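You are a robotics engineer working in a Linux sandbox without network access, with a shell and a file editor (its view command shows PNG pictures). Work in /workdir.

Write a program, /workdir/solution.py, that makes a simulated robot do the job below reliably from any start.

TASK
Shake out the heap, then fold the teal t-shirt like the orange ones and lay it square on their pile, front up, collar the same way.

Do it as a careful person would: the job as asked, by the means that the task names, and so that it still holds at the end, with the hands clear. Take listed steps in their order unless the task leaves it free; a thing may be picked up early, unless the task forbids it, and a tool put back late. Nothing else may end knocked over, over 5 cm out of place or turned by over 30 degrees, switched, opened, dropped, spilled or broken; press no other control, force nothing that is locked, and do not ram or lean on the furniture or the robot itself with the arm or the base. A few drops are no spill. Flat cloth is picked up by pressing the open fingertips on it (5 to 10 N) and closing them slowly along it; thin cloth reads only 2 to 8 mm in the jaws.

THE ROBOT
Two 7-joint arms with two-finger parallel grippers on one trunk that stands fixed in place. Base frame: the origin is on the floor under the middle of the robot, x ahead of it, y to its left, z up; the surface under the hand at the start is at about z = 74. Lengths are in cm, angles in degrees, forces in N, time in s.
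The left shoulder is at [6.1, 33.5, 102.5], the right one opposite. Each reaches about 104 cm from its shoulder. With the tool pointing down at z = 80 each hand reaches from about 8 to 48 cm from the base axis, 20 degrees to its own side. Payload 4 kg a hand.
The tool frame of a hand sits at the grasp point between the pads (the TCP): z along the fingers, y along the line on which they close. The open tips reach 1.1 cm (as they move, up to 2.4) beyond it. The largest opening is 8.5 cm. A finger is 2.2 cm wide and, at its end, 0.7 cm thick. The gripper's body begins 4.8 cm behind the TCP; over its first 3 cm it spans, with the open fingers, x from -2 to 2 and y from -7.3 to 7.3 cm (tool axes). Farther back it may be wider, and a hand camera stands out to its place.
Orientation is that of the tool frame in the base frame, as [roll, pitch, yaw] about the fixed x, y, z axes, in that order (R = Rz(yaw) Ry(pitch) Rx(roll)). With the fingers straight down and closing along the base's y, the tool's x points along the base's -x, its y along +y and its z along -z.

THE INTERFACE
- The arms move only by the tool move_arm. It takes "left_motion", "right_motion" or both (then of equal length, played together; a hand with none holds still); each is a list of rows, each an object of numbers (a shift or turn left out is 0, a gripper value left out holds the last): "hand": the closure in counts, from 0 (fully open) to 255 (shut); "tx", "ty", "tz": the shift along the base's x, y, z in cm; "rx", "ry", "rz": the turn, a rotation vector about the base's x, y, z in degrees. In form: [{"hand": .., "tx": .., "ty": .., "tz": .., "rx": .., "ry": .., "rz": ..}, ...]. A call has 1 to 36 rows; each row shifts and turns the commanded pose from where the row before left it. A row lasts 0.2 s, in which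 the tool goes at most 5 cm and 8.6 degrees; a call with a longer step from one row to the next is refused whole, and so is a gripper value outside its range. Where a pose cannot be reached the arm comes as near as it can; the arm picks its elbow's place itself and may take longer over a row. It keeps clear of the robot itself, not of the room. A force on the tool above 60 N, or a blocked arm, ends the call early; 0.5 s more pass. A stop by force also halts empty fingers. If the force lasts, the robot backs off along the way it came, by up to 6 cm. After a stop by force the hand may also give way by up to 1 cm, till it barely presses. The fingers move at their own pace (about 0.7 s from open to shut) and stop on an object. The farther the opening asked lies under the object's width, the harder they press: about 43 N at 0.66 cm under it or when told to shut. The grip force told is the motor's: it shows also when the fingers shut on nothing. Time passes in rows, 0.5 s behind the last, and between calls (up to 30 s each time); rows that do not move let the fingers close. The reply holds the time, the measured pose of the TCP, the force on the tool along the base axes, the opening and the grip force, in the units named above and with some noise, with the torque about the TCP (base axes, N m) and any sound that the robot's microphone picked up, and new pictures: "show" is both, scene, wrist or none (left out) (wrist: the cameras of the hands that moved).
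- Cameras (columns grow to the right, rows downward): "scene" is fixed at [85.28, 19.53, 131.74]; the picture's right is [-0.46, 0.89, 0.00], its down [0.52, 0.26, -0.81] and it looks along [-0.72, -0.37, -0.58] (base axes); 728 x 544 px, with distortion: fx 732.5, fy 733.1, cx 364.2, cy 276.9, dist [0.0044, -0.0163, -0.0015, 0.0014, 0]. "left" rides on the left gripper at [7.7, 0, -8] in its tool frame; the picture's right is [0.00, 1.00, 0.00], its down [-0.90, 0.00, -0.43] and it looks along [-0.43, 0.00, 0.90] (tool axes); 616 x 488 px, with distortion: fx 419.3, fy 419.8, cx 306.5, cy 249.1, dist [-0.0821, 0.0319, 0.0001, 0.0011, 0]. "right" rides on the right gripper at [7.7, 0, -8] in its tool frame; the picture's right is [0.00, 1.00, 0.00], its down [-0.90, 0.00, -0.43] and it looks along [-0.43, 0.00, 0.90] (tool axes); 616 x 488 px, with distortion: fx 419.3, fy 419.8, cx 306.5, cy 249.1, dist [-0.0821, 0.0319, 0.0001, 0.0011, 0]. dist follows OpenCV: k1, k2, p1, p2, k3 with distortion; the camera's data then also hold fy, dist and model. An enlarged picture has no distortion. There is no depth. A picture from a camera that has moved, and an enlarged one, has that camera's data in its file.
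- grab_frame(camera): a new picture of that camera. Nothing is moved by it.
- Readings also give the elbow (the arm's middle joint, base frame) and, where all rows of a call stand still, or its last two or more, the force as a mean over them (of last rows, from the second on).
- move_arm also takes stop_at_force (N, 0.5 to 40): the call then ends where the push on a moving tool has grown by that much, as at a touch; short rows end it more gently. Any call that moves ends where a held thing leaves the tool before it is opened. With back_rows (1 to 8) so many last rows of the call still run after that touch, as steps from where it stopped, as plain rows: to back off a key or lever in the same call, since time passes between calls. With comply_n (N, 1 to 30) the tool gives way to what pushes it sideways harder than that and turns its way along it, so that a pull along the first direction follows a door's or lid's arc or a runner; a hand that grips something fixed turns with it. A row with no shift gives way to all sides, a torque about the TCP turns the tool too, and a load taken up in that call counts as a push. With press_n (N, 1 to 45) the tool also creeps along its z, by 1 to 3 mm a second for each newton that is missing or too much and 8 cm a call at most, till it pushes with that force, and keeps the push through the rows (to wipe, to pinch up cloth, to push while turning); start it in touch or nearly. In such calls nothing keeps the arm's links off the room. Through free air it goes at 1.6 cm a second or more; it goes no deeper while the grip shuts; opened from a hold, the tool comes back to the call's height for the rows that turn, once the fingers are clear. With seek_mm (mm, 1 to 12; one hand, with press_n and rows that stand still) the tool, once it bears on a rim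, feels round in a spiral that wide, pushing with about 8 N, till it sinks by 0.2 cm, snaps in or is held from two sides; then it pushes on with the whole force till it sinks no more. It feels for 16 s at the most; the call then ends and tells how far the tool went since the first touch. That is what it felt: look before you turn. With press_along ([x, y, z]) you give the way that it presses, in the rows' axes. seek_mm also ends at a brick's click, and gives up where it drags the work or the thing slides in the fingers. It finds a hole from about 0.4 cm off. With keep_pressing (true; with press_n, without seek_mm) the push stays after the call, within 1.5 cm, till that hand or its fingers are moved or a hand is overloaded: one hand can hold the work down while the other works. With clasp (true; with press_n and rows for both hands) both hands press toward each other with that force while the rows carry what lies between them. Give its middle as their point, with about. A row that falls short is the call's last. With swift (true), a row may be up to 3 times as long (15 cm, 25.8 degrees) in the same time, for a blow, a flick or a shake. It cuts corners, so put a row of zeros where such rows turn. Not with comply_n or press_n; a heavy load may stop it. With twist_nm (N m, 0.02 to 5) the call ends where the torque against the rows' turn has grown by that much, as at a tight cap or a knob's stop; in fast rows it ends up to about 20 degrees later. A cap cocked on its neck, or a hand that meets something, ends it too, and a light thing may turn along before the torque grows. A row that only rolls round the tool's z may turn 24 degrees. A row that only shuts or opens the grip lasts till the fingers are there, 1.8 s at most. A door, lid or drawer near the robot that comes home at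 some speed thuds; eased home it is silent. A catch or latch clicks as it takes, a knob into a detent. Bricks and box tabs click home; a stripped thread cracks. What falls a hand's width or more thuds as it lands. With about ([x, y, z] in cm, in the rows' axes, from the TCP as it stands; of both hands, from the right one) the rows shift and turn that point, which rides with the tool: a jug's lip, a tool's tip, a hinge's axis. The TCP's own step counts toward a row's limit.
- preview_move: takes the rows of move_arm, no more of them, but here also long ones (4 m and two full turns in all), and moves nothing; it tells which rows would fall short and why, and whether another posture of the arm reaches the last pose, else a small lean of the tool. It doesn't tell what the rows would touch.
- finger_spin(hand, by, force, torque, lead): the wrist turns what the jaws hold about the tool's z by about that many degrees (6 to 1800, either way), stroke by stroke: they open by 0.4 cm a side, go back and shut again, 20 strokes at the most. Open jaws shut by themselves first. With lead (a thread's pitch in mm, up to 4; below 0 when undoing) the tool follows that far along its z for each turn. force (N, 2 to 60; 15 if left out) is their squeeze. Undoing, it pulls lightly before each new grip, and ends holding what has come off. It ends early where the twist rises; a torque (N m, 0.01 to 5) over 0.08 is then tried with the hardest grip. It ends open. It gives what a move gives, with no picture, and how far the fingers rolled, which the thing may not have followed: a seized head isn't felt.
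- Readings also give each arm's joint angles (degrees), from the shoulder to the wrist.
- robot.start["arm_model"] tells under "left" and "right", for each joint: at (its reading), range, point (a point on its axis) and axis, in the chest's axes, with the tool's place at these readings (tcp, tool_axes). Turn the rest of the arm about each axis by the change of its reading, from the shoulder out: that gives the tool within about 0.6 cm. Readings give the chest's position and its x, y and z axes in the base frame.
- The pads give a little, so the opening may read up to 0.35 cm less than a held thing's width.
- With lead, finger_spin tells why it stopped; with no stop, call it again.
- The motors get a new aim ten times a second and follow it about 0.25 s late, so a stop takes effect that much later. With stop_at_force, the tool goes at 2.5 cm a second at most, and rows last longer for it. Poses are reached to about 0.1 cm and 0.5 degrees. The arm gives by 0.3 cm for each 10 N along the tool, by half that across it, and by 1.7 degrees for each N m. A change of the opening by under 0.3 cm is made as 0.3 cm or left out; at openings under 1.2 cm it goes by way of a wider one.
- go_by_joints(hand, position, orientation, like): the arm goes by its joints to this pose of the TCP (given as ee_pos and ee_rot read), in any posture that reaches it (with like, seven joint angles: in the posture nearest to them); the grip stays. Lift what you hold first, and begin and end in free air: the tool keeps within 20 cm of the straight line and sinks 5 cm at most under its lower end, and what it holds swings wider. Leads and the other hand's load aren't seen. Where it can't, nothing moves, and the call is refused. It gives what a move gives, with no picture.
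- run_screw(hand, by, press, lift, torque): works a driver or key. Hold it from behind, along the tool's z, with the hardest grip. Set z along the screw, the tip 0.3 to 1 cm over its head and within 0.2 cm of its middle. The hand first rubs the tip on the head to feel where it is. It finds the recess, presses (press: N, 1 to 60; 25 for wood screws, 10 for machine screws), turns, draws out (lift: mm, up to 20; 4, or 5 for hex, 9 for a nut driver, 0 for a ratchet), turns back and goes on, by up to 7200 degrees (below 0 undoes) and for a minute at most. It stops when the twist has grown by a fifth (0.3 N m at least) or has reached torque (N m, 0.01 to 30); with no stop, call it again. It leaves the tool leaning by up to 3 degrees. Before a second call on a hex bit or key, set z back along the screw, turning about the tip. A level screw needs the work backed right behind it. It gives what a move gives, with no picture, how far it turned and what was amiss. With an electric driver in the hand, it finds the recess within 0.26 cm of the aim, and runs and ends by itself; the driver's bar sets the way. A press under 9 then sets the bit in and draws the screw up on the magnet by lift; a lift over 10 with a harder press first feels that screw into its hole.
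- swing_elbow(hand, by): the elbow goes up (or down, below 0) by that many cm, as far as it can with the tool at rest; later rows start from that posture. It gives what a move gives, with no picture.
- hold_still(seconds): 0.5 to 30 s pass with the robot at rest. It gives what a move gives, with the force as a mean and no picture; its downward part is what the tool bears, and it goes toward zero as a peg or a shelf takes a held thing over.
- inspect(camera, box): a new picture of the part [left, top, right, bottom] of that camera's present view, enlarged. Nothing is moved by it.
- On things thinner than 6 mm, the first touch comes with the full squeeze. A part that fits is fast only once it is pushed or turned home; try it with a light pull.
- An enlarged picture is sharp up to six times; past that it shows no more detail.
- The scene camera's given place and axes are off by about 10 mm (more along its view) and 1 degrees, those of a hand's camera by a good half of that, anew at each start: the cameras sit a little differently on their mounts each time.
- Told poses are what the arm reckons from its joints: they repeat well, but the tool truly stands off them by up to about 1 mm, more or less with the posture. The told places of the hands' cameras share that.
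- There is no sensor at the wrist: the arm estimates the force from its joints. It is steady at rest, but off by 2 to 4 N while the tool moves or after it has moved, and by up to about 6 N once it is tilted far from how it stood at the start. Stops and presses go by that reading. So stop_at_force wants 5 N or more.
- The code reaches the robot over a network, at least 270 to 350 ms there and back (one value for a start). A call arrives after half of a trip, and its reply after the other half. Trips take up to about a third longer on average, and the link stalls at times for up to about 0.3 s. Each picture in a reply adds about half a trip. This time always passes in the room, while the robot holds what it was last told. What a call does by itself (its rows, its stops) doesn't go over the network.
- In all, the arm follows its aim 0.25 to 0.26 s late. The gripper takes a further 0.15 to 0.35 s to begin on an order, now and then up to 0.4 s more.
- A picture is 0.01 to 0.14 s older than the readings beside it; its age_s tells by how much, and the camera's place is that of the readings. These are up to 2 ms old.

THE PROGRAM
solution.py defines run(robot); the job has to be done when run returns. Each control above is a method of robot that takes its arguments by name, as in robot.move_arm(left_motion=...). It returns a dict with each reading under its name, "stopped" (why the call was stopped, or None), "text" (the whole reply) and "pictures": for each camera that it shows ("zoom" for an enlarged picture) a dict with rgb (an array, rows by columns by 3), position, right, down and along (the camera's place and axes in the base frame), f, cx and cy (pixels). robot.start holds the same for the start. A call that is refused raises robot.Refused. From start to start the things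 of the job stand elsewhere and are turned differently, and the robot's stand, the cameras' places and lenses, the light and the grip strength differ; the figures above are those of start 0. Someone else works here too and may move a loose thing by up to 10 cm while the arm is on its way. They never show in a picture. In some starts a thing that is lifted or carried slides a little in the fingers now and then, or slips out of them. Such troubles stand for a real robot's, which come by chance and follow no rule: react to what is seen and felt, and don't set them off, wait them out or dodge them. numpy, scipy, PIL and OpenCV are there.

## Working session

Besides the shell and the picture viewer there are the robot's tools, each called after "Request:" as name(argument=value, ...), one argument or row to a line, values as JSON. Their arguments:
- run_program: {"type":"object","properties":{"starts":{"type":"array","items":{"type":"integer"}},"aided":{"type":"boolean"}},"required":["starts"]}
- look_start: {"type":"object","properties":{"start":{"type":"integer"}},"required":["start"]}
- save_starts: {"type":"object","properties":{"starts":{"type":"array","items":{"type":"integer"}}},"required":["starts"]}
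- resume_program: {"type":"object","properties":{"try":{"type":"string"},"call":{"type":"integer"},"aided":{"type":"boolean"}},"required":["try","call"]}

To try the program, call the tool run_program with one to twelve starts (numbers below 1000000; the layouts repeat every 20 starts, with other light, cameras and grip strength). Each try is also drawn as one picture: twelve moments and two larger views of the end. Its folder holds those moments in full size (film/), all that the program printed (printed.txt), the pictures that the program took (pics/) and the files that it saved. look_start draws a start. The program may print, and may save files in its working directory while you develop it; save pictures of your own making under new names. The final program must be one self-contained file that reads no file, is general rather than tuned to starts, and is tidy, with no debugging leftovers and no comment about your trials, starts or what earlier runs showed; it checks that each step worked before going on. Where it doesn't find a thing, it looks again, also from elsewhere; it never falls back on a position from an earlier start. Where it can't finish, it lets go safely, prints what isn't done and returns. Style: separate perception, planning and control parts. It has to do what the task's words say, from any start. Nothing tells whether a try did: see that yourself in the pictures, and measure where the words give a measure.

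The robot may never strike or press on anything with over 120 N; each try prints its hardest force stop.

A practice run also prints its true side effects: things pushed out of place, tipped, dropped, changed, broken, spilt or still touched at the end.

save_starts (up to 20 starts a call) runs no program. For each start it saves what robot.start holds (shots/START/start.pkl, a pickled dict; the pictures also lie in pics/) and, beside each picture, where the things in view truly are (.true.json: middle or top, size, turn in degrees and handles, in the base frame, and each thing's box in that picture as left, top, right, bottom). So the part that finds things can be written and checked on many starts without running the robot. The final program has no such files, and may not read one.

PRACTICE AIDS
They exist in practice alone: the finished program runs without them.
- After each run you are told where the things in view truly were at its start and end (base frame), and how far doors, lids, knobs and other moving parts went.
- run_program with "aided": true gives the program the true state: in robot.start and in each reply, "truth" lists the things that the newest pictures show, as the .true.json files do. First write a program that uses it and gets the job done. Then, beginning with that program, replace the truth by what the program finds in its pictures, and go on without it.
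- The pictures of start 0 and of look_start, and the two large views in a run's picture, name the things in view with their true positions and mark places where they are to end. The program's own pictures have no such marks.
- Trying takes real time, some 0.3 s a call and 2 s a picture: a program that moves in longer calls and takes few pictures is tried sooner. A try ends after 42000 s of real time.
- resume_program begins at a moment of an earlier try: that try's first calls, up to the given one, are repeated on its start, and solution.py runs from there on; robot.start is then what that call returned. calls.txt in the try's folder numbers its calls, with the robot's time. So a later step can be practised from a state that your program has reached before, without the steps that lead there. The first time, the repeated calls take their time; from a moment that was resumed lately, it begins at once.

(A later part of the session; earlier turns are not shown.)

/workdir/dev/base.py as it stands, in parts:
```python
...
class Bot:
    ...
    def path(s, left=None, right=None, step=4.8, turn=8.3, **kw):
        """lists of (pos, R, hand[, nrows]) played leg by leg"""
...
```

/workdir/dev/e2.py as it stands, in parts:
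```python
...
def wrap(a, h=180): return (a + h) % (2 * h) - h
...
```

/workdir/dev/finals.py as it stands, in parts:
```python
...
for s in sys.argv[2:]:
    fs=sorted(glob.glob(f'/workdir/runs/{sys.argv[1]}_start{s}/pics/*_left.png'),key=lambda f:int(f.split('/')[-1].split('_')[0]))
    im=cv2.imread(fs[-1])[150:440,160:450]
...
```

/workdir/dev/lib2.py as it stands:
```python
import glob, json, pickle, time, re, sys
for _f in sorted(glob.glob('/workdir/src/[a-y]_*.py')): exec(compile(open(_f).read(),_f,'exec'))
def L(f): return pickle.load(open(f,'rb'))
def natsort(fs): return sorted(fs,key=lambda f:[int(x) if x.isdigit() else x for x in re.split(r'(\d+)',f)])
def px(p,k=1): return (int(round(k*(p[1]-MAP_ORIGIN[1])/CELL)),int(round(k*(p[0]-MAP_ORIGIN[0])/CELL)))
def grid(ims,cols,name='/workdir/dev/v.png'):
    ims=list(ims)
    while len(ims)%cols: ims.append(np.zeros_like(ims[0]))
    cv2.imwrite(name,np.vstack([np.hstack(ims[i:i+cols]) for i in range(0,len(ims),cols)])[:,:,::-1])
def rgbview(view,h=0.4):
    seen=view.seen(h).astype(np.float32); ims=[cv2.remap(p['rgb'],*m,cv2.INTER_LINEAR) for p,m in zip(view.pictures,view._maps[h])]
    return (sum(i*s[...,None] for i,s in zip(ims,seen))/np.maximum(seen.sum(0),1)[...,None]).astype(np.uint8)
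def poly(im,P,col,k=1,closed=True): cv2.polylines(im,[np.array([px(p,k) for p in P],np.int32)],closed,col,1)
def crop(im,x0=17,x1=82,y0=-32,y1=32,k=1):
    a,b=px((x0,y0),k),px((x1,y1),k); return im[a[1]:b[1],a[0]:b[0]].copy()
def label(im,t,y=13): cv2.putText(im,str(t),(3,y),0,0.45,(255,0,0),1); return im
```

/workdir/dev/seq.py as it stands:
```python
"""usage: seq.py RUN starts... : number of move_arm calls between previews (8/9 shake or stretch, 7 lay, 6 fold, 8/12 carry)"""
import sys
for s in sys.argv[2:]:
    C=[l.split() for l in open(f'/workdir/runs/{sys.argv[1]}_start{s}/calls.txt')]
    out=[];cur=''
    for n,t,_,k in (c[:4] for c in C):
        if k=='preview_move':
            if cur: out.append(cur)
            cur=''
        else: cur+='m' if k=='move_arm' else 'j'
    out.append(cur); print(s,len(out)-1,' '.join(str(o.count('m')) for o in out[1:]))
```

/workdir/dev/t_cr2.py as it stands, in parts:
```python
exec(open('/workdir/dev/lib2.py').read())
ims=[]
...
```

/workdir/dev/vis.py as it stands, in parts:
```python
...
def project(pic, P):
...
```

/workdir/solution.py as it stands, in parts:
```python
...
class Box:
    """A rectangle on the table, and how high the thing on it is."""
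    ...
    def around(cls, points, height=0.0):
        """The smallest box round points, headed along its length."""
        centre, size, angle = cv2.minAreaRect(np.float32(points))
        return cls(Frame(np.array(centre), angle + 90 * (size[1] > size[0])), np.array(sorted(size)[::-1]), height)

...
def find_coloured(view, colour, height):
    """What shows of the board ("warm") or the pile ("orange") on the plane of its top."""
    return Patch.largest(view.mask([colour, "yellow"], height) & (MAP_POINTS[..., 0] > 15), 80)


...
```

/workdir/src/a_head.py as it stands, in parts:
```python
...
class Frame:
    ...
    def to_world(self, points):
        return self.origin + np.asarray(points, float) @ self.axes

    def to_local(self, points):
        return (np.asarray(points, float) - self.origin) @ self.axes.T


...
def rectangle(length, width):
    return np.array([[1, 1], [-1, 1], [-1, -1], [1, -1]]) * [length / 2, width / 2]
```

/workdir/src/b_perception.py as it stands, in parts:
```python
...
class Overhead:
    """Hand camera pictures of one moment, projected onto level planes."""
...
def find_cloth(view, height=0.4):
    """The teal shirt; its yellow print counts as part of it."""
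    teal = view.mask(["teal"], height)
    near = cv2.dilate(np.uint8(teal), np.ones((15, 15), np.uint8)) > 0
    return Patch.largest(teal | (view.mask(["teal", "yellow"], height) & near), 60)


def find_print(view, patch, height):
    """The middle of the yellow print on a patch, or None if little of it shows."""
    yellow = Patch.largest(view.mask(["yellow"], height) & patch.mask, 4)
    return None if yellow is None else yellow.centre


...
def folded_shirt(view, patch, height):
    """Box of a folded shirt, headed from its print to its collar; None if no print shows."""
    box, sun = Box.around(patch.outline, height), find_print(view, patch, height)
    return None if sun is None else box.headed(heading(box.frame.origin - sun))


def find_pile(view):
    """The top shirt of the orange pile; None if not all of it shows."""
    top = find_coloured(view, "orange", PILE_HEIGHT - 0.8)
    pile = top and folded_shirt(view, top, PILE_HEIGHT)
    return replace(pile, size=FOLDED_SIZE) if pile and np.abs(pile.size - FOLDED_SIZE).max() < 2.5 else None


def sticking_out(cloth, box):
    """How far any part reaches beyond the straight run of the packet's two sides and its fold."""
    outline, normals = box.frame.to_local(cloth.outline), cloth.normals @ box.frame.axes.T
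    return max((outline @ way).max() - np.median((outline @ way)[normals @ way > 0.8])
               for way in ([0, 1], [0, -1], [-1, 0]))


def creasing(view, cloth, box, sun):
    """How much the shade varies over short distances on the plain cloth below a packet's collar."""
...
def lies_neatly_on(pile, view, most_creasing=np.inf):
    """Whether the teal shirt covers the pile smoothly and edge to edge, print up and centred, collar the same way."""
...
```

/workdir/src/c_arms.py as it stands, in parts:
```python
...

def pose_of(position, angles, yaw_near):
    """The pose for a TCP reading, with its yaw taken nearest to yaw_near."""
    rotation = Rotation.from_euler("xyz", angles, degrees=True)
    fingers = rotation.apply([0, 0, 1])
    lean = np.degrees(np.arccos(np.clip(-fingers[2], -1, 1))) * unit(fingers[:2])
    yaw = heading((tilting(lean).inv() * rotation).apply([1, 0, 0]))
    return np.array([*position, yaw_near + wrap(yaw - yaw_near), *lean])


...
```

View /workdir/dev/v.png

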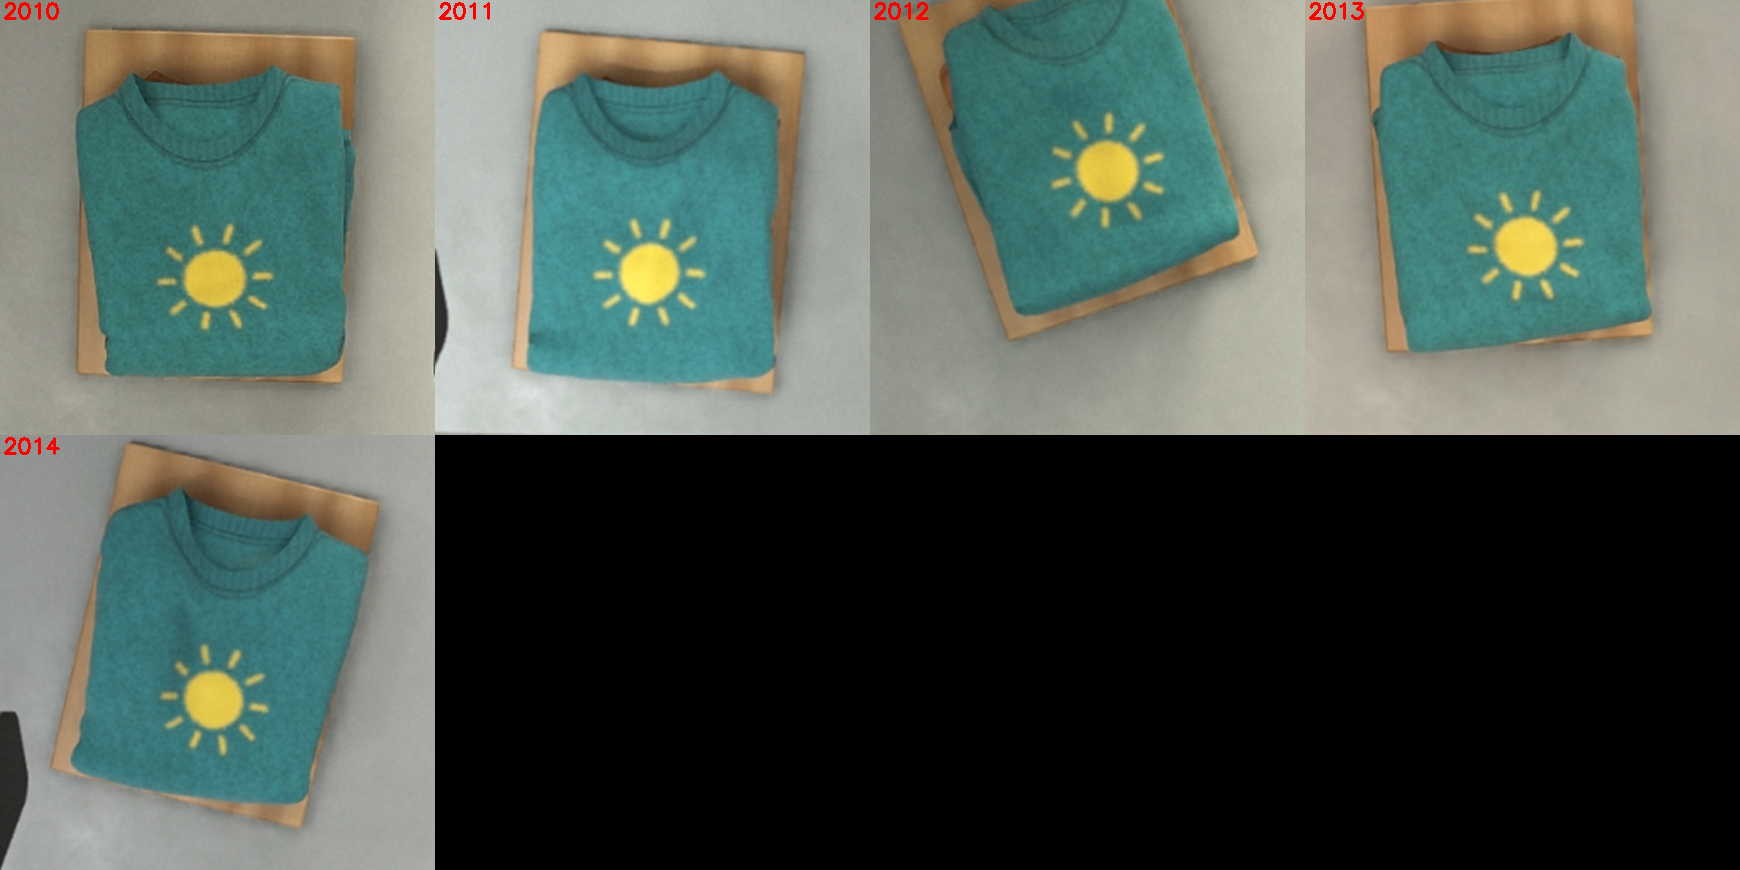

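```bash
cd /workdir && cat runs/035_start2011/pics/$(ls runs/035_start2011/pics | grep json | tail -1); echo; cat runs/035_start201*/printed.txt; cat > dev/measure.py <<'EOF'
"""usage: measure.py RUN starts...  measures every packet seen on the pile against the pile as seen before from the same place"""
exec(open('/workdir/dev/lib2.py').read())
import os, shutil
def load(f):
    j=json.load(open(f[:-4]+'.json')); p={k:(np.array(v,float) if isinstance(v,list) else v) for k,v in j.items()}
    p['rgb']=cv2.imread(f)[:,:,::-1].copy(); return p
ims=[]
for s in sys.argv[2:]:
    pile=None; keep=f'/workdir/dev/keep/{sys.argv[1]}_{s}.pkl'; os.makedirs('/workdir/dev/keep',exist_ok=True)
    if not os.path.exists(keep):
        ps=[(os.path.basename(f),load(f)) for f in natsort(glob.glob(f'/workdir/runs/{sys.argv[1]}_start{s}/pics/*_left.png'))]
        pickle.dump([(n,p) for n,p in ps if p['position'][1]>24 and abs(p['right'][1])>0.99],open(keep,'wb'))
    for n,p in L(keep):
        v=Overhead([p]); q=find_pile(v)
        if q: pile=q; continue
        h=6.8; c=find_cloth(v,h); sh=c and folded_shirt(v,c,h)
        if not sh or pile is None: print(s,n,'no packet'); continue
        o=pile.frame.to_local(c.outline); sun=find_print(v,c,h)
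        over=np.r_[o.max(0),-o.min(0)]-np.tile(pile.size/2,2)
        ok=lies_neatly_on(pile,v)
        print(s,n,ok,'size',(sh.size-pile.size).round(1),'edges(collar,left,fold,right)',over.round(1),'turn',round(wrap(sh.frame.angle-pile.frame.angle),1),'fill',round(c.area/sh.size.prod(),2),'sun',round(sh.frame.to_local(sun)[1],1),'stick',round(sticking_out(c,sh),1),'crease',round(creasing(v,c,sh,sun),3))
        G=pile.frame.to_world(np.dstack([-(np.indices((300,260))[0]-150)*0.1,-(np.indices((300,260))[1]-130)*0.1]))
        im=cv2.remap(p['rgb'],*project(p,np.dstack([G,np.full((300,260),80.8)])),cv2.INTER_CUBIC)
        cv2.rectangle(im,(130-95,150-115),(130+95,150+115),(255,255,255),1)
        ims.append(label(im,f"{s} {n[:3]} {ok}"))
grid(ims,6,'/workdir/dev/v2.png')
EOF
python dev/measure.py 035 2010 2011 2012 2013 2014
```

```text
{"position": [50.71, -14.98, 136.44], "right": [0.0015, -1.0, -0.0017], "down": [-0.9999, -0.0014, 0.0128], "along": [-0.0128, 0.0017, -0.9999], "f": 419.3, "cx": 306.5, "cy": 249.1, "fy": 419.8, "dist": [-0.0821, 0.0319, 0.0001, 0.0011, 0], "model": "radial", "age_s": 0.108}
2010 135_left.png True size [-0.1  1.5] edges(collar,left,fold,right) [-0.2  0.9  0.1  0.6] turn 0.0 fill 0.89 sun 0.0 stick 0.9 crease 0.012
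2010 140_left.png True size [-0.1  1.7] edges(collar,left,fold,right) [-0.2  1.1  0.1  0.6] turn 0.0 fill 0.89 sun -0.0 stick 1.1 crease 0.013
2011 149_left.png False size [-0.3  0.7] edges(collar,left,fold,right) [-0.8  1.2  0.6 -0.2] turn 3.4 fill 0.89 sun 1.6 stick 1.4 crease 0.015
2011 277_left.png True size [ 0.3 -0.5] edges(collar,left,fold,right) [ 0.1  0.1  0.3 -0.3] turn 1.4 fill 0.93 sun 0.3 stick 0.3 crease 0.012
2011 282_left.png True size [ 0.1 -0.5] edges(collar,left,fold,right) [ 0.1  0.1  0.2 -0.3] turn 3.1 fill 0.93 sun 0.1 stick 0.6 crease 0.014
2012 156_left.png False size [0.2 1.4] edges(collar,left,fold,right) [ 0.3  0.8 -0.1  0.7] turn -2.2 fill 0.85 sun -2.2 stick 1.6 crease 0.03
2012 260_left.png True size [-0.4 -0.4] edges(collar,left,fold,right) [-0.  -0.1 -0.4 -0.3] turn -1.1 fill 0.94 sun -1.1 stick 0.6 crease 0.015
2012 264_left.png True size [-0.2 -0.4] edges(collar,left,fold,right) [ 0.2 -0.1 -0.4 -0.2] turn -1.6 fill 0.93 sun -1.0 stick 0.7 crease 0.015
2013 146_left.png True size [-0.2  0.3] edges(collar,left,fold,right) [-1.   0.3  0.8  0.1] turn 2.6 fill 0.91 sun -0.3 stick 0.5 crease 0.013
2013 151_left.png True size [-0.2  0.3] edges(collar,left,fold,right) [-1.   0.4  0.7  0.1] turn 2.8 fill 0.92 sun -0.3 stick 0.4 crease 0.013
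2014 124_left.png True size [-0.7  1.1] edges(collar,left,fold,right) [-0.5  0.8 -0.2  0.3] turn 2.0 fill 0.89 sun -0.5 stick 0.7 crease 0.01
2014 128_left.png True size [-0.5  0.7] edges(collar,left,fold,right) [-0.4  0.5 -0.2  0.2] turn -0.6 fill 0.89 sun -0.8 stick 1.0 crease 0.013
```

View /workdir/dev/v2.png

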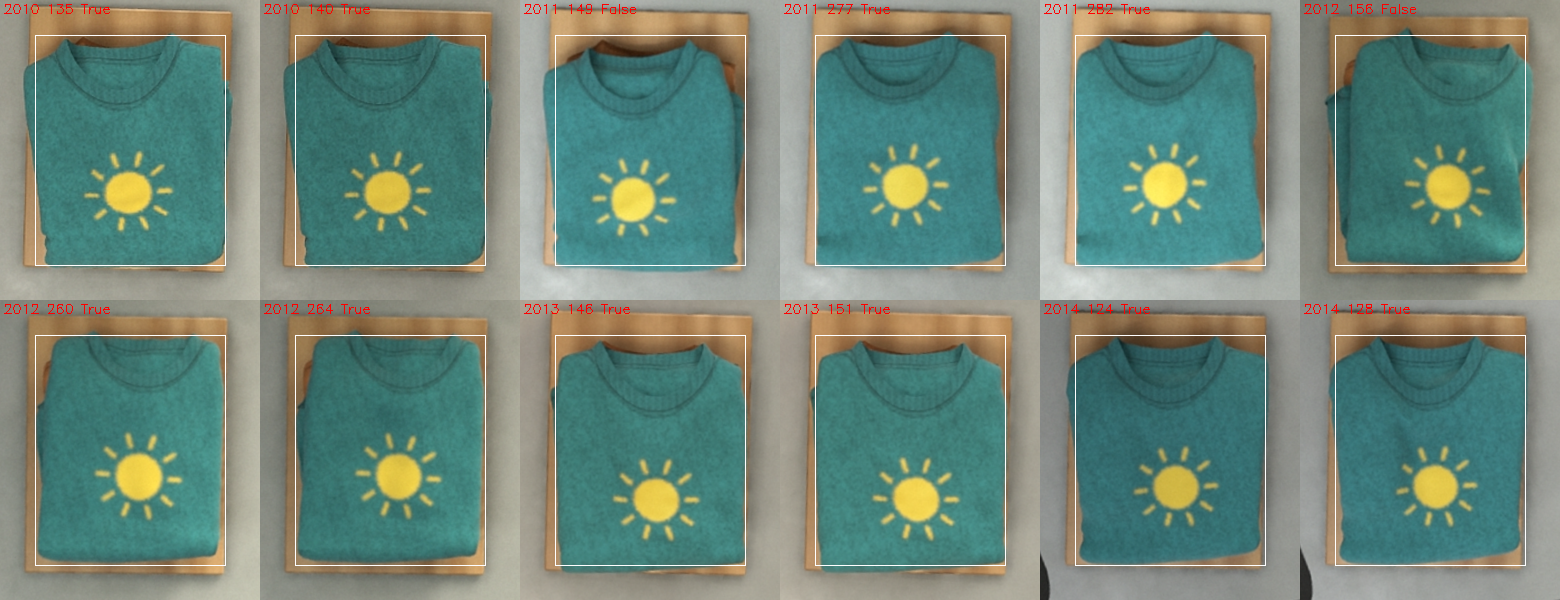

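Request:
run_program(
  starts=[2015,2016,2017,2018,2019],
)

```text
start 2015: the program ran to its end; ended at 598 s after 180 calls; force stops 0; side effects: none; picture: runs/036_start2015/film.png
truly, at the start (base frame, cm): teal t-shirt middle [43.5, -1.3, 77.4], its own corners (two of the hem, then the upper outer ends) [[42.8, -5.7, 74.1], [40.8, -0.7, 74.2], [42.5, 10.3, 74.1], [49.3, -5.2, 74.1]], the middle of its top edge [43.6, 1.6, 79.7], 18% lying open; folded orange t-shirt middle [38.1, 36.7, 78.0], turned -110.0 degrees; folded orange t-shirt middle [38.8, 37.1, 75.9], turned -113.0 degrees; laundry board middle [38.7, 37.0, 74.4], turned -111.0 degrees; laundry tub middle [55.8, -33.8, 78.2], turned -85.0 degrees
truly, at the end (base frame, cm): teal t-shirt middle [37.0, 36.8, 80.4], its own corners (two of the hem, then the upper outer ends) [[47.0, 37.7, 80.5], [43.8, 30.2, 79.8], [36.2, 32.9, 80.7], [40.6, 40.1, 80.2]], the middle of its top edge [47.1, 31.8, 79.2], 28% lying open; folded orange t-shirt middle [38.0, 36.6, 78.0], turned -110.0 degrees; folded orange t-shirt middle [38.8, 37.1, 75.9], turned -113.0 degrees; laundry board middle [38.7, 37.0, 74.4], turned -111.0 degrees

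start 2016: the program ran to its end; ended at 558 s after 160 calls; force stops 0; side effects: none; picture: runs/036_start2016/film.png
truly, at the start (base frame, cm): teal t-shirt middle [53.5, -11.3, 77.4], its own corners (two of the hem, then the upper outer ends) [[52.8, -15.7, 74.1], [50.8, -10.7, 74.2], [52.6, 0.3, 74.1], [59.3, -15.2, 74.1]], the middle of its top edge [53.6, -8.4, 79.7], 18% lying open; folded orange t-shirt middle [46.8, 25.8, 78.0], turned -97.0 degrees; folded orange t-shirt middle [47.5, 26.3, 75.9], turned -100.0 degrees; laundry tub middle [70.5, -41.0, 78.2], turned -66.0 degrees; laundry board middle [47.4, 26.2, 74.4], turned -99.0 degrees
truly, at the end (base frame, cm): teal t-shirt middle [45.2, 26.3, 80.3], its own corners (two of the hem, then the upper outer ends) [[52.9, 30.8, 79.9], [53.1, 21.2, 79.8], [50.0, 21.2, 80.1], [47.4, 32.8, 80.8]], the middle of its top edge [58.2, 25.7, 79.2], 30% lying open; folded orange t-shirt middle [46.8, 25.8, 78.0], turned -97.0 degrees; folded orange t-shirt middle [47.5, 26.3, 75.9], turned -100.0 degrees; laundry board middle [47.4, 26.2, 74.4], turned -99.0 degrees

start 2017: the program ran to its end; ended at 436 s after 125 calls; force stops 0; side effects: none; picture: runs/036_start2017/film.png
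truly, at the start (base frame, cm): teal t-shirt middle [43.8, 0.9, 77.2], its own corners (two of the hem, then the upper outer ends) [[35.9, 0.5, 74.1], [43.1, 1.3, 74.1], [48.7, -8.9, 74.1], [38.3, 8.6, 74.1]], the middle of its top edge [52.2, -1.3, 74.5], 21% lying open; folded orange t-shirt middle [40.6, 35.8, 78.0], turned -94.0 degrees; folded orange t-shirt middle [41.2, 36.3, 75.9], turned -96.0 degrees; laundry board middle [41.2, 36.2, 74.4], turned -95.0 degrees; laundry tub middle [61.7, -32.6, 78.2], turned -95.0 degrees
truly, at the end (base frame, cm): teal t-shirt middle [39.7, 36.8, 80.3], its own corners (two of the hem, then the upper outer ends) [[48.9, 43.4, 79.2], [47.1, 33.1, 79.9], [42.2, 32.9, 79.9], [43.6, 40.7, 79.6]], the middle of its top edge [51.0, 35.4, 79.2], 28% lying open; folded orange t-shirt middle [40.6, 35.8, 78.0], turned -94.0 degrees; folded orange t-shirt middle [41.2, 36.3, 75.9], turned -96.0 degrees; laundry board middle [41.2, 36.2, 74.4], turned -95.0 degrees

start 2018: the program ran to its end; ended at 452 s after 132 calls; force stops 0; side effects: none; picture: runs/036_start2018/film.png
truly, at the start (base frame, cm): teal t-shirt middle [43.5, -1.3, 77.4], its own corners (two of the hem, then the upper outer ends) [[42.8, -5.7, 74.1], [40.8, -0.7, 74.2], [42.6, 10.3, 74.1], [49.3, -5.3, 74.1]], the middle of its top edge [43.6, 1.6, 79.7], 18% lying open; folded orange t-shirt middle [43.7, 36.0, 78.0], turned -71.0 degrees; folded orange t-shirt middle [44.1, 36.8, 75.9], turned -74.0 degrees; laundry board middle [44.1, 36.6, 74.4], turned -73.0 degrees; laundry tub middle [58.6, -32.0, 78.2], turned -111.0 degrees
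truly, at the end (base frame, cm): teal t-shirt middle [42.7, 36.1, 80.2], its own corners (two of the hem, then the upper outer ends) [[48.9, 47.5, 79.4], [51.3, 35.0, 80.2], [47.2, 33.8, 80.0], [43.4, 39.4, 80.4]], the middle of its top edge [53.5, 40.3, 79.2], 30% lying open; folded orange t-shirt middle [43.7, 36.0, 78.0], turned -71.0 degrees; folded orange t-shirt middle [44.0, 36.8, 75.9], turned -74.0 degrees; laundry board middle [44.1, 36.6, 74.4], turned -73.0 degrees

start 2019: the program ran to its end; ended at 308 s after 91 calls; force stops 0; side effects: none; picture: runs/036_start2019/film.png
truly, at the start (base frame, cm): teal t-shirt middle [43.8, 0.9, 77.2], its own corners (two of the hem, then the upper outer ends) [[35.9, 0.5, 74.1], [43.1, 1.3, 74.1], [48.7, -8.9, 74.1], [38.3, 8.6, 74.1]], the middle of its top edge [52.2, -1.3, 74.5], 21% lying open; folded orange t-shirt middle [38.9, 36.7, 78.0], turned -94.0 degrees; folded orange t-shirt middle [39.5, 37.2, 75.9], turned -96.0 degrees; laundry tub middle [57.8, -37.6, 78.2], turned -91.0 degrees; laundry board middle [39.4, 37.1, 74.4], turned -95.0 degrees
truly, at the end (base frame, cm): teal t-shirt middle [38.1, 36.9, 80.4], its own corners (two of the hem, then the upper outer ends) [[47.1, 40.4, 79.9], [44.9, 31.3, 80.9], [38.7, 32.5, 80.2], [38.9, 37.0, 80.0]], the middle of its top edge [50.1, 36.4, 79.1], 29% lying open; folded orange t-shirt middle [38.8, 36.7, 78.0], turned -94.0 degrees; folded orange t-shirt middle [39.4, 37.2, 75.9], turned -96.0 degrees; laundry board middle [39.4, 37.1, 74.4], turned -95.0 degrees
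```

```bash
cd /workdir && python dev/measure.py 036 2015 2016 2017 2018 2019; python dev/seq.py 036 2015 2016 2017 2018 2019; tail -n 20 runs/036_start*/printed.txt
```

```text
2015 113_left.png False size [0.5 1.6] edges(collar,left,fold,right) [0.5 1.  0.4 0.6] turn -3.7 fill 0.87 sun -1.2 stick 1.8 crease 0.015
2015 219_left.png True size [-0.   0.5] edges(collar,left,fold,right) [-0.1 -0.1  0.1  0.6] turn -1.1 fill 0.92 sun -0.8 stick 0.9 crease 0.01
2015 223_left.png True size [0.1 0.6] edges(collar,left,fold,right) [ 0.1 -0.1  0.1  0.7] turn -0.8 fill 0.9 sun -0.7 stick 0.9 crease 0.012
2016 196_left.png True size [1.2 0. ] edges(collar,left,fold,right) [ 0.4  0.3  1.4 -0.2] turn 3.6 fill 0.94 sun -0.4 stick 0.5 crease 0.016
2016 200_left.png True size [ 1.3 -0.2] edges(collar,left,fold,right) [ 0.4  0.2  1.3 -0.2] turn 2.9 fill 0.93 sun -0.3 stick 0.5 crease 0.018
2017 157_left.png True size [-0.4  0.2] edges(collar,left,fold,right) [ 0.   1.3 -0.2 -0.7] turn 3.4 fill 0.93 sun -0.3 stick 0.5 crease 0.011
2017 162_left.png True size [-0.3  0.1] edges(collar,left,fold,right) [ 0.2  1.3 -0.2 -0.7] turn 4.5 fill 0.92 sun -0.1 stick 0.6 crease 0.012
2018 165_left.png True size [-0.   1.2] edges(collar,left,fold,right) [0.1 1.4 0.1 0. ] turn 2.4 fill 0.9 sun -0.4 stick 1.2 crease 0.01
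2018 169_left.png True size [-0.1  1.2] edges(collar,left,fold,right) [ 0.   1.5  0.1 -0. ] turn 1.7 fill 0.9 sun -0.5 stick 1.3 crease 0.01
2019 000_left.png no packet
2019 118_left.png True size [-0.1  0.8] edges(collar,left,fold,right) [ 0.3  0.8 -0.3 -0. ] turn 1.5 fill 0.89 sun 0.1 stick 1.2 crease 0.009
2019 122_left.png True size [-0.   0.6] edges(collar,left,fold,right) [ 0.3  0.7 -0.2  0. ] turn 1.4 fill 0.89 sun 0.2 stick 1.2 crease 0.012
2015 18 9 8 7 7 6 6 7 8 9 8 8 8 7 7 6 6 7 12
2016 16 9 8 8 8 7 7 6 8 8 7 7 7 6 6 7 12
2017 12 9 8 8 8 7 7 7 7 6 6 7 12
2018 13 9 8 7 7 6 8 8 7 7 6 6 7 12
2019 8 9 8 10 7 6 6 7 12
==> runs/036_start2015/printed.txt <==

==> runs/036_start2016/printed.txt <==

==> runs/036_start2017/printed.txt <==

==> runs/036_start2018/printed.txt <==

==> runs/036_start2019/printed.txt <==
```

View /workdir/dev/v2.png

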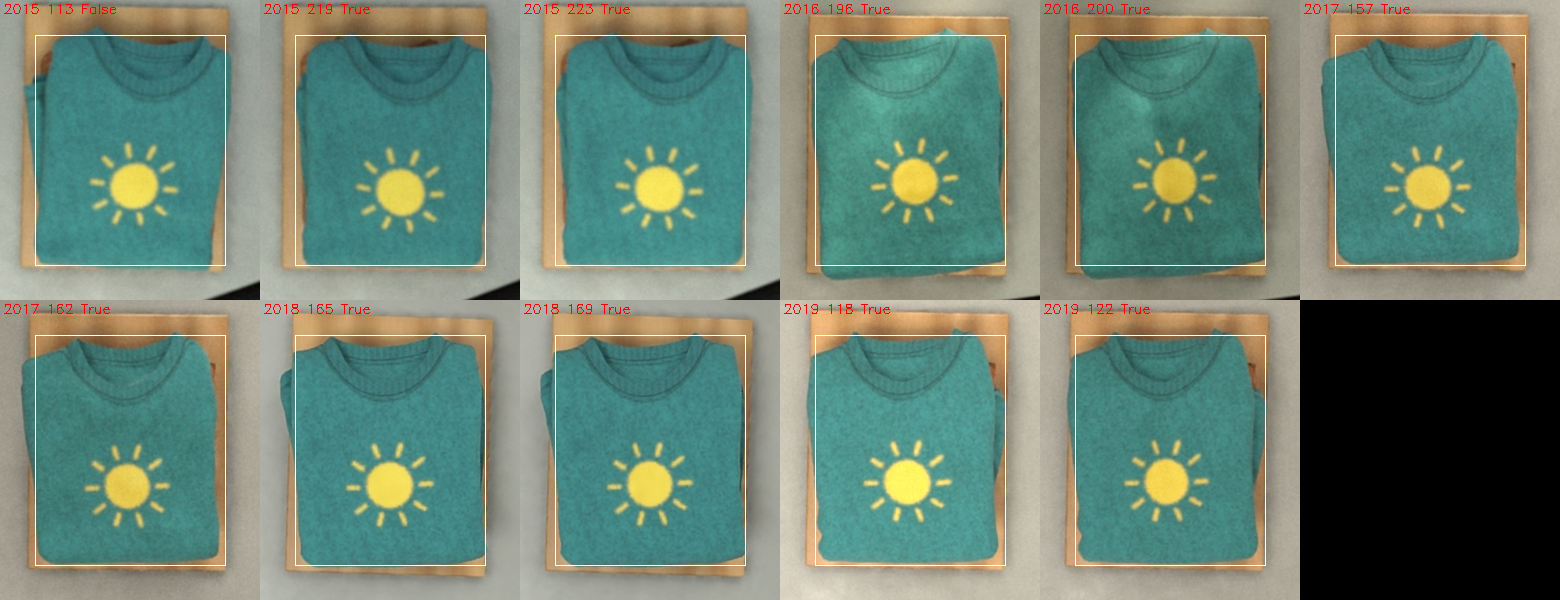

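Request:
run_program(
  starts=[3000,3001,3002,3003,3004],
)

```text
start 3000: the program ran to its end; ended at 381 s after 115 calls; force stops 0; side effects: none; picture: runs/037_start3000/film.png
truly, at the start (base frame, cm): teal t-shirt middle [48.5, -6.3, 77.4], its own corners (two of the hem, then the upper outer ends) [[47.8, -10.7, 74.1], [45.8, -5.7, 74.2], [47.6, 5.3, 74.1], [54.3, -10.2, 74.1]], the middle of its top edge [48.6, -3.4, 79.7], 18% lying open; folded orange t-shirt middle [43.2, 32.3, 78.0], turned -98.0 degrees; folded orange t-shirt middle [43.9, 32.9, 75.9], turned -101.0 degrees; laundry board middle [43.8, 32.7, 74.4], turned -99.0 degrees; laundry tub middle [66.0, -35.8, 78.2], turned -74.0 degrees
truly, at the end (base frame, cm): teal t-shirt middle [41.4, 32.7, 80.4], its own corners (two of the hem, then the upper outer ends) [[50.7, 35.0, 79.7], [48.1, 26.7, 80.9], [41.0, 26.9, 80.4], [42.4, 36.2, 80.4]], the middle of its top edge [53.0, 31.3, 79.2], 28% lying open; folded orange t-shirt middle [43.2, 32.3, 78.0], turned -98.0 degrees; folded orange t-shirt middle [43.9, 32.9, 75.9], turned -101.0 degrees; laundry board middle [43.8, 32.7, 74.4], turned -99.0 degrees

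start 3001: the program ran to its end; ended at 1843 s after 533 calls; force stops 0; side effects: none; picture: runs/037_start3001/film.png
truly, at the start (base frame, cm): teal t-shirt middle [43.5, 1.3, 77.4], its own corners (two of the hem, then the upper outer ends) [[44.2, 5.7, 74.1], [46.2, 0.7, 74.2], [44.4, -10.3, 74.1], [37.7, 5.3, 74.1]], the middle of its top edge [43.4, -1.6, 79.7], 19% lying open; folded orange t-shirt middle [36.2, 37.1, 78.0], turned -85.0 degrees; folded orange t-shirt middle [36.7, 37.8, 75.9], turned -88.0 degrees; laundry board middle [36.7, 37.6, 74.4], turned -87.0 degrees; laundry tub middle [56.7, -35.9, 78.2], turned -88.0 degrees
truly, at the end (base frame, cm): teal t-shirt middle [43.2, 2.4, 75.3], its own corners (two of the hem, then the upper outer ends) [[32.3, 0.6, 74.4], [34.2, -6.7, 74.6], [41.6, 2.2, 77.0], [41.4, 1.5, 75.1]], the middle of its top edge [34.1, -1.6, 74.3], 27% lying open; folded orange t-shirt middle [36.2, 38.7, 78.0], turned -84.0 degrees; folded orange t-shirt middle [36.8, 39.2, 75.9], turned -87.0 degrees; laundry board middle [36.8, 38.9, 74.4], turned -86.0 degrees
Not done: the top of the orange pile can't be made out

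start 3002: the program ran to its end; ended at 423 s after 125 calls; force stops 0; side effects: none; picture: runs/037_start3002/film.png
truly, at the start (base frame, cm): teal t-shirt middle [53.8, -4.1, 77.2], its own corners (two of the hem, then the upper outer ends) [[45.9, -4.5, 74.1], [53.1, -3.7, 74.1], [58.7, -13.9, 74.1], [48.3, 3.6, 74.1]], the middle of its top edge [62.2, -6.3, 74.5], 21% lying open; laundry tub middle [67.3, -38.4, 78.2], turned -91.0 degrees; folded orange t-shirt middle [51.0, 30.9, 78.0], turned -97.0 degrees; folded orange t-shirt middle [51.6, 31.4, 75.9], turned -99.0 degrees; laundry board middle [51.5, 31.3, 74.4], turned -98.0 degrees
truly, at the end (base frame, cm): teal t-shirt middle [49.7, 31.4, 80.4], its own corners (two of the hem, then the upper outer ends) [[59.6, 35.7, 80.3], [58.2, 25.2, 79.6], [53.0, 31.6, 79.5], [50.8, 28.6, 80.9]], the middle of its top edge [60.9, 31.4, 79.2], 27% lying open; folded orange t-shirt middle [50.9, 30.9, 78.0], turned -97.0 degrees; folded orange t-shirt middle [51.6, 31.4, 75.9], turned -99.0 degrees; laundry board middle [51.5, 31.3, 74.4], turned -98.0 degrees

start 3003: the program ran to its end; ended at 460 s after 132 calls; force stops 0; side effects: none; picture: runs/037_start3003/film.png
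truly, at the start (base frame, cm): teal t-shirt middle [48.8, -4.1, 77.2], its own corners (two of the hem, then the upper outer ends) [[40.9, -4.5, 74.1], [48.1, -3.7, 74.1], [53.7, -13.9, 74.1], [43.3, 3.6, 74.1]], the middle of its top edge [57.2, -6.3, 74.5], 21% lying open; folded orange t-shirt middle [41.2, 30.6, 78.0], turned -93.0 degrees; folded orange t-shirt middle [41.8, 31.2, 75.9], turned -96.0 degrees; laundry board middle [41.8, 31.1, 74.4], turned -95.0 degrees; laundry tub middle [66.2, -37.6, 78.2], turned -68.0 degrees
truly, at the end (base frame, cm): teal t-shirt middle [41.0, 31.5, 80.2], its own corners (two of the hem, then the upper outer ends) [[48.8, 33.1, 81.0], [49.2, 26.3, 79.5], [45.2, 28.1, 79.7], [42.7, 35.2, 80.6]], the middle of its top edge [53.2, 31.8, 78.5], 29% lying open; folded orange t-shirt middle [41.2, 30.6, 78.0], turned -93.0 degrees; folded orange t-shirt middle [41.8, 31.2, 75.9], turned -96.0 degrees; laundry board middle [41.8, 31.1, 74.4], turned -95.0 degrees

start 3004: the program ran to its end; ended at 360 s after 109 calls; force stops 0; side effects: none; picture: runs/037_start3004/film.png
truly, at the start (base frame, cm): teal t-shirt middle [48.5, -1.3, 77.4], its own corners (two of the hem, then the upper outer ends) [[47.8, -5.7, 74.1], [45.8, -0.7, 74.2], [47.6, 10.3, 74.1], [54.3, -5.3, 74.1]], the middle of its top edge [48.6, 1.6, 79.7], 18% lying open; folded orange t-shirt middle [45.9, 36.0, 78.0], turned -115.0 degrees; folded orange t-shirt middle [46.7, 36.3, 75.9], turned -117.0 degrees; laundry board middle [46.6, 36.2, 74.4], turned -116.0 degrees; laundry tub middle [65.4, -33.8, 78.2], turned -100.0 degrees
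truly, at the end (base frame, cm): teal t-shirt middle [44.9, 37.3, 80.4], its own corners (two of the hem, then the upper outer ends) [[57.1, 40.8, 79.6], [47.2, 28.1, 80.2], [44.5, 34.6, 80.0], [48.2, 39.5, 80.1]], the middle of its top edge [54.9, 31.5, 79.2], 29% lying open; folded orange t-shirt middle [45.9, 36.0, 78.0], turned -115.0 degrees; folded orange t-shirt middle [46.7, 36.3, 75.9], turned -117.0 degrees; laundry board middle [46.6, 36.2, 74.4], turned -116.0 degrees
```

```bash
cd /workdir && python dev/measure.py 037 3000 3001 3002 3003 3004; python dev/seq.py 037 3000 3001 3002 3003 3004; tail -n 20 runs/037_start*/printed.txt
```

```text
3000 145_left.png True size [-0.8 -1.1] edges(collar,left,fold,right) [-0.5 -0.3  0.2 -0.2] turn 3.0 fill 0.94 sun 0.3 stick 0.2 crease 0.015
3000 149_left.png True size [-0.9 -1.1] edges(collar,left,fold,right) [-0.7 -0.3  0.2 -0.2] turn 3.0 fill 0.94 sun 0.3 stick 0.2 crease 0.014
3001 122_left.png True size [-0.6  0.6] edges(collar,left,fold,right) [-1.3  0.7  0.7 -0.1] turn 0.5 fill 0.89 sun -0.8 stick 0.7 crease 0.015
3001 229_left.png no packet
3001 346_left.png True size [-0.7  0.5] edges(collar,left,fold,right) [-0.5  0.4  0.1  0.3] turn 5.3 fill 0.89 sun 0.2 stick 0.8 crease 0.017
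3001 445_left.png no packet
3001 591_left.png no packet
3001 592_left.png no packet
3001 593_left.png no packet
3002 157_left.png True size [-0.7  0.5] edges(collar,left,fold,right) [-0.2  1.1 -0.1 -0.2] turn 7.9 fill 0.89 sun 1.0 stick 0.9 crease 0.012
3002 162_left.png True size [-0.7  0.5] edges(collar,left,fold,right) [-0.2  1.   0.  -0.2] turn 7.6 fill 0.89 sun 1.1 stick 1.1 crease 0.013
3003 164_left.png True size [-0.3  0.1] edges(collar,left,fold,right) [ 1.1  1.  -0.7 -0.7] turn 4.5 fill 0.91 sun 0.8 stick 1.0 crease 0.022
3003 169_left.png True size [-0.3  0.3] edges(collar,left,fold,right) [ 1.1  1.  -0.7 -0.6] turn 4.5 fill 0.9 sun 0.9 stick 1.0 crease 0.023
3004 138_left.png True size [0.4 0.8] edges(collar,left,fold,right) [-0.   1.3  0.6 -0.5] turn -0.5 fill 0.9 sun -0.2 stick 0.8 crease 0.01
3004 142_left.png True size [0.5 0.8] edges(collar,left,fold,right) [-0.1  1.2  0.6 -0.5] turn -0.4 fill 0.9 sun -0.1 stick 0.8 crease 0.009
3000 11 9 8 8 8 7 7 7 6 6 7 12
3001 56 9 8 7 7 7 6 6 7 8 9 8 9 9 8 7 6 6 7 8 9 8 8 8 7 7 7 7 6 6 7 8 9 9 8 7 7 7 6 6 7 8 9 8 9 8 8 8 9 8 9 8 7 7 6 6 11
3002 12 9 8 7 8 8 8 7 7 6 6 7 12
3003 13 9 8 7 8 8 7 7 7 7 6 6 7 12
3004 10 9 8 9 8 7 7 6 6 7 12
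==> runs/037_start3000/printed.txt <==

==> runs/037_start3001/printed.txt <==
Not done: the top of the orange pile can't be made out

==> runs/037_start3002/printed.txt <==

==> runs/037_start3003/printed.txt <==

==> runs/037_start3004/printed.txt <==
```

View /workdir/dev/v2.png

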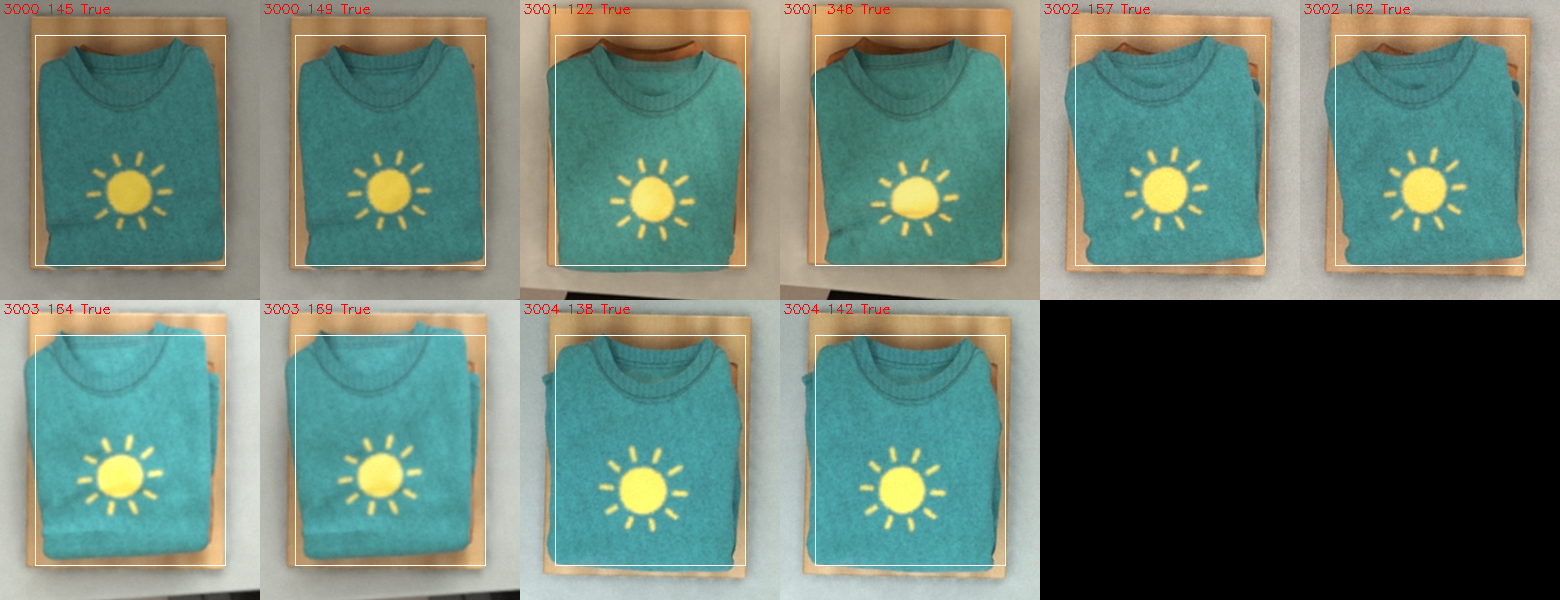

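```bash
cd /workdir; md5sum solution.py dev/final_v2.py; ls dev/keep; ls runs/037_start3001 ; ls runs/037_start3001/pics | wc -l; cat > dev/t_3001.py <<'EOF'
exec(open('/workdir/dev/lib2.py').read())
ims=[]
for n,p in L('/workdir/dev/keep/037_3001.pkl'):
    v=Overhead([p]); q=find_pile(v); top=find_coloured(v,'orange',4.0)
    print(n,p['position'],q and (q.frame.origin.round(1),round(q.frame.angle)),top and Box.around(top.outline).size.round(1))
    im=p['rgb'][170:470,160:450].copy(); m=im.copy(); m[v.layers[0]['orange'][170:470,160:450]>0]=(255,0,255)
    ims.append(label(cv2.resize(np.vstack([im,m]),None,fx=0.8,fy=0.8,interpolation=cv2.INTER_AREA),n))
grid(ims,7)
EOF
python dev/t_3001.py
```

```text
62e1285aca9e2a4ff2fb87ee501fb36a  solution.py
62e1285aca9e2a4ff2fb87ee501fb36a  dev/final_v2.py
035_2010.pkl
035_2011.pkl
035_2012.pkl
035_2013.pkl
035_2014.pkl
036_2015.pkl
036_2016.pkl
036_2017.pkl
036_2018.pkl
036_2019.pkl
037_3000.pkl
037_3001.pkl
037_3002.pkl
037_3003.pkl
037_3004.pkl
calls.txt
film
film.png
pics
printed.txt
solution.py
298
014_left.png [ 44.55  37.45 127.49] (array([36.3, 37. ]), 4) [22.5 18.4]
109_left.png [ 44.61  37.51 127.55] (array([36.4, 37. ]), 4) [22.8 18.3]
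122_left.png [ 44.5   37.42 127.53] None None
217_left.png [ 44.53  37.47 127.59] (array([36.3, 37.6]), 4) [22.5 18.4]
229_left.png [ 44.61  37.48 127.6 ] None None
334_left.png [ 44.49  37.44 127.61] (array([36.4, 37.5]), 5) [22.6 18.4]
346_left.png [ 44.6   37.56 127.66] None None
434_left.png [ 44.5   37.5  127.55] (array([36.3, 37.5]), 5) [22.7 18.3]
445_left.png [ 44.54  37.51 127.6 ] None None
591_left.png [ 44.57  39.21 127.51] None [22.7 18.2]
592_left.png [ 44.6   39.23 131.57] None [22.7 18.1]
593_left.png [ 44.64  39.19 124.62] None [22.6 18.4]
```

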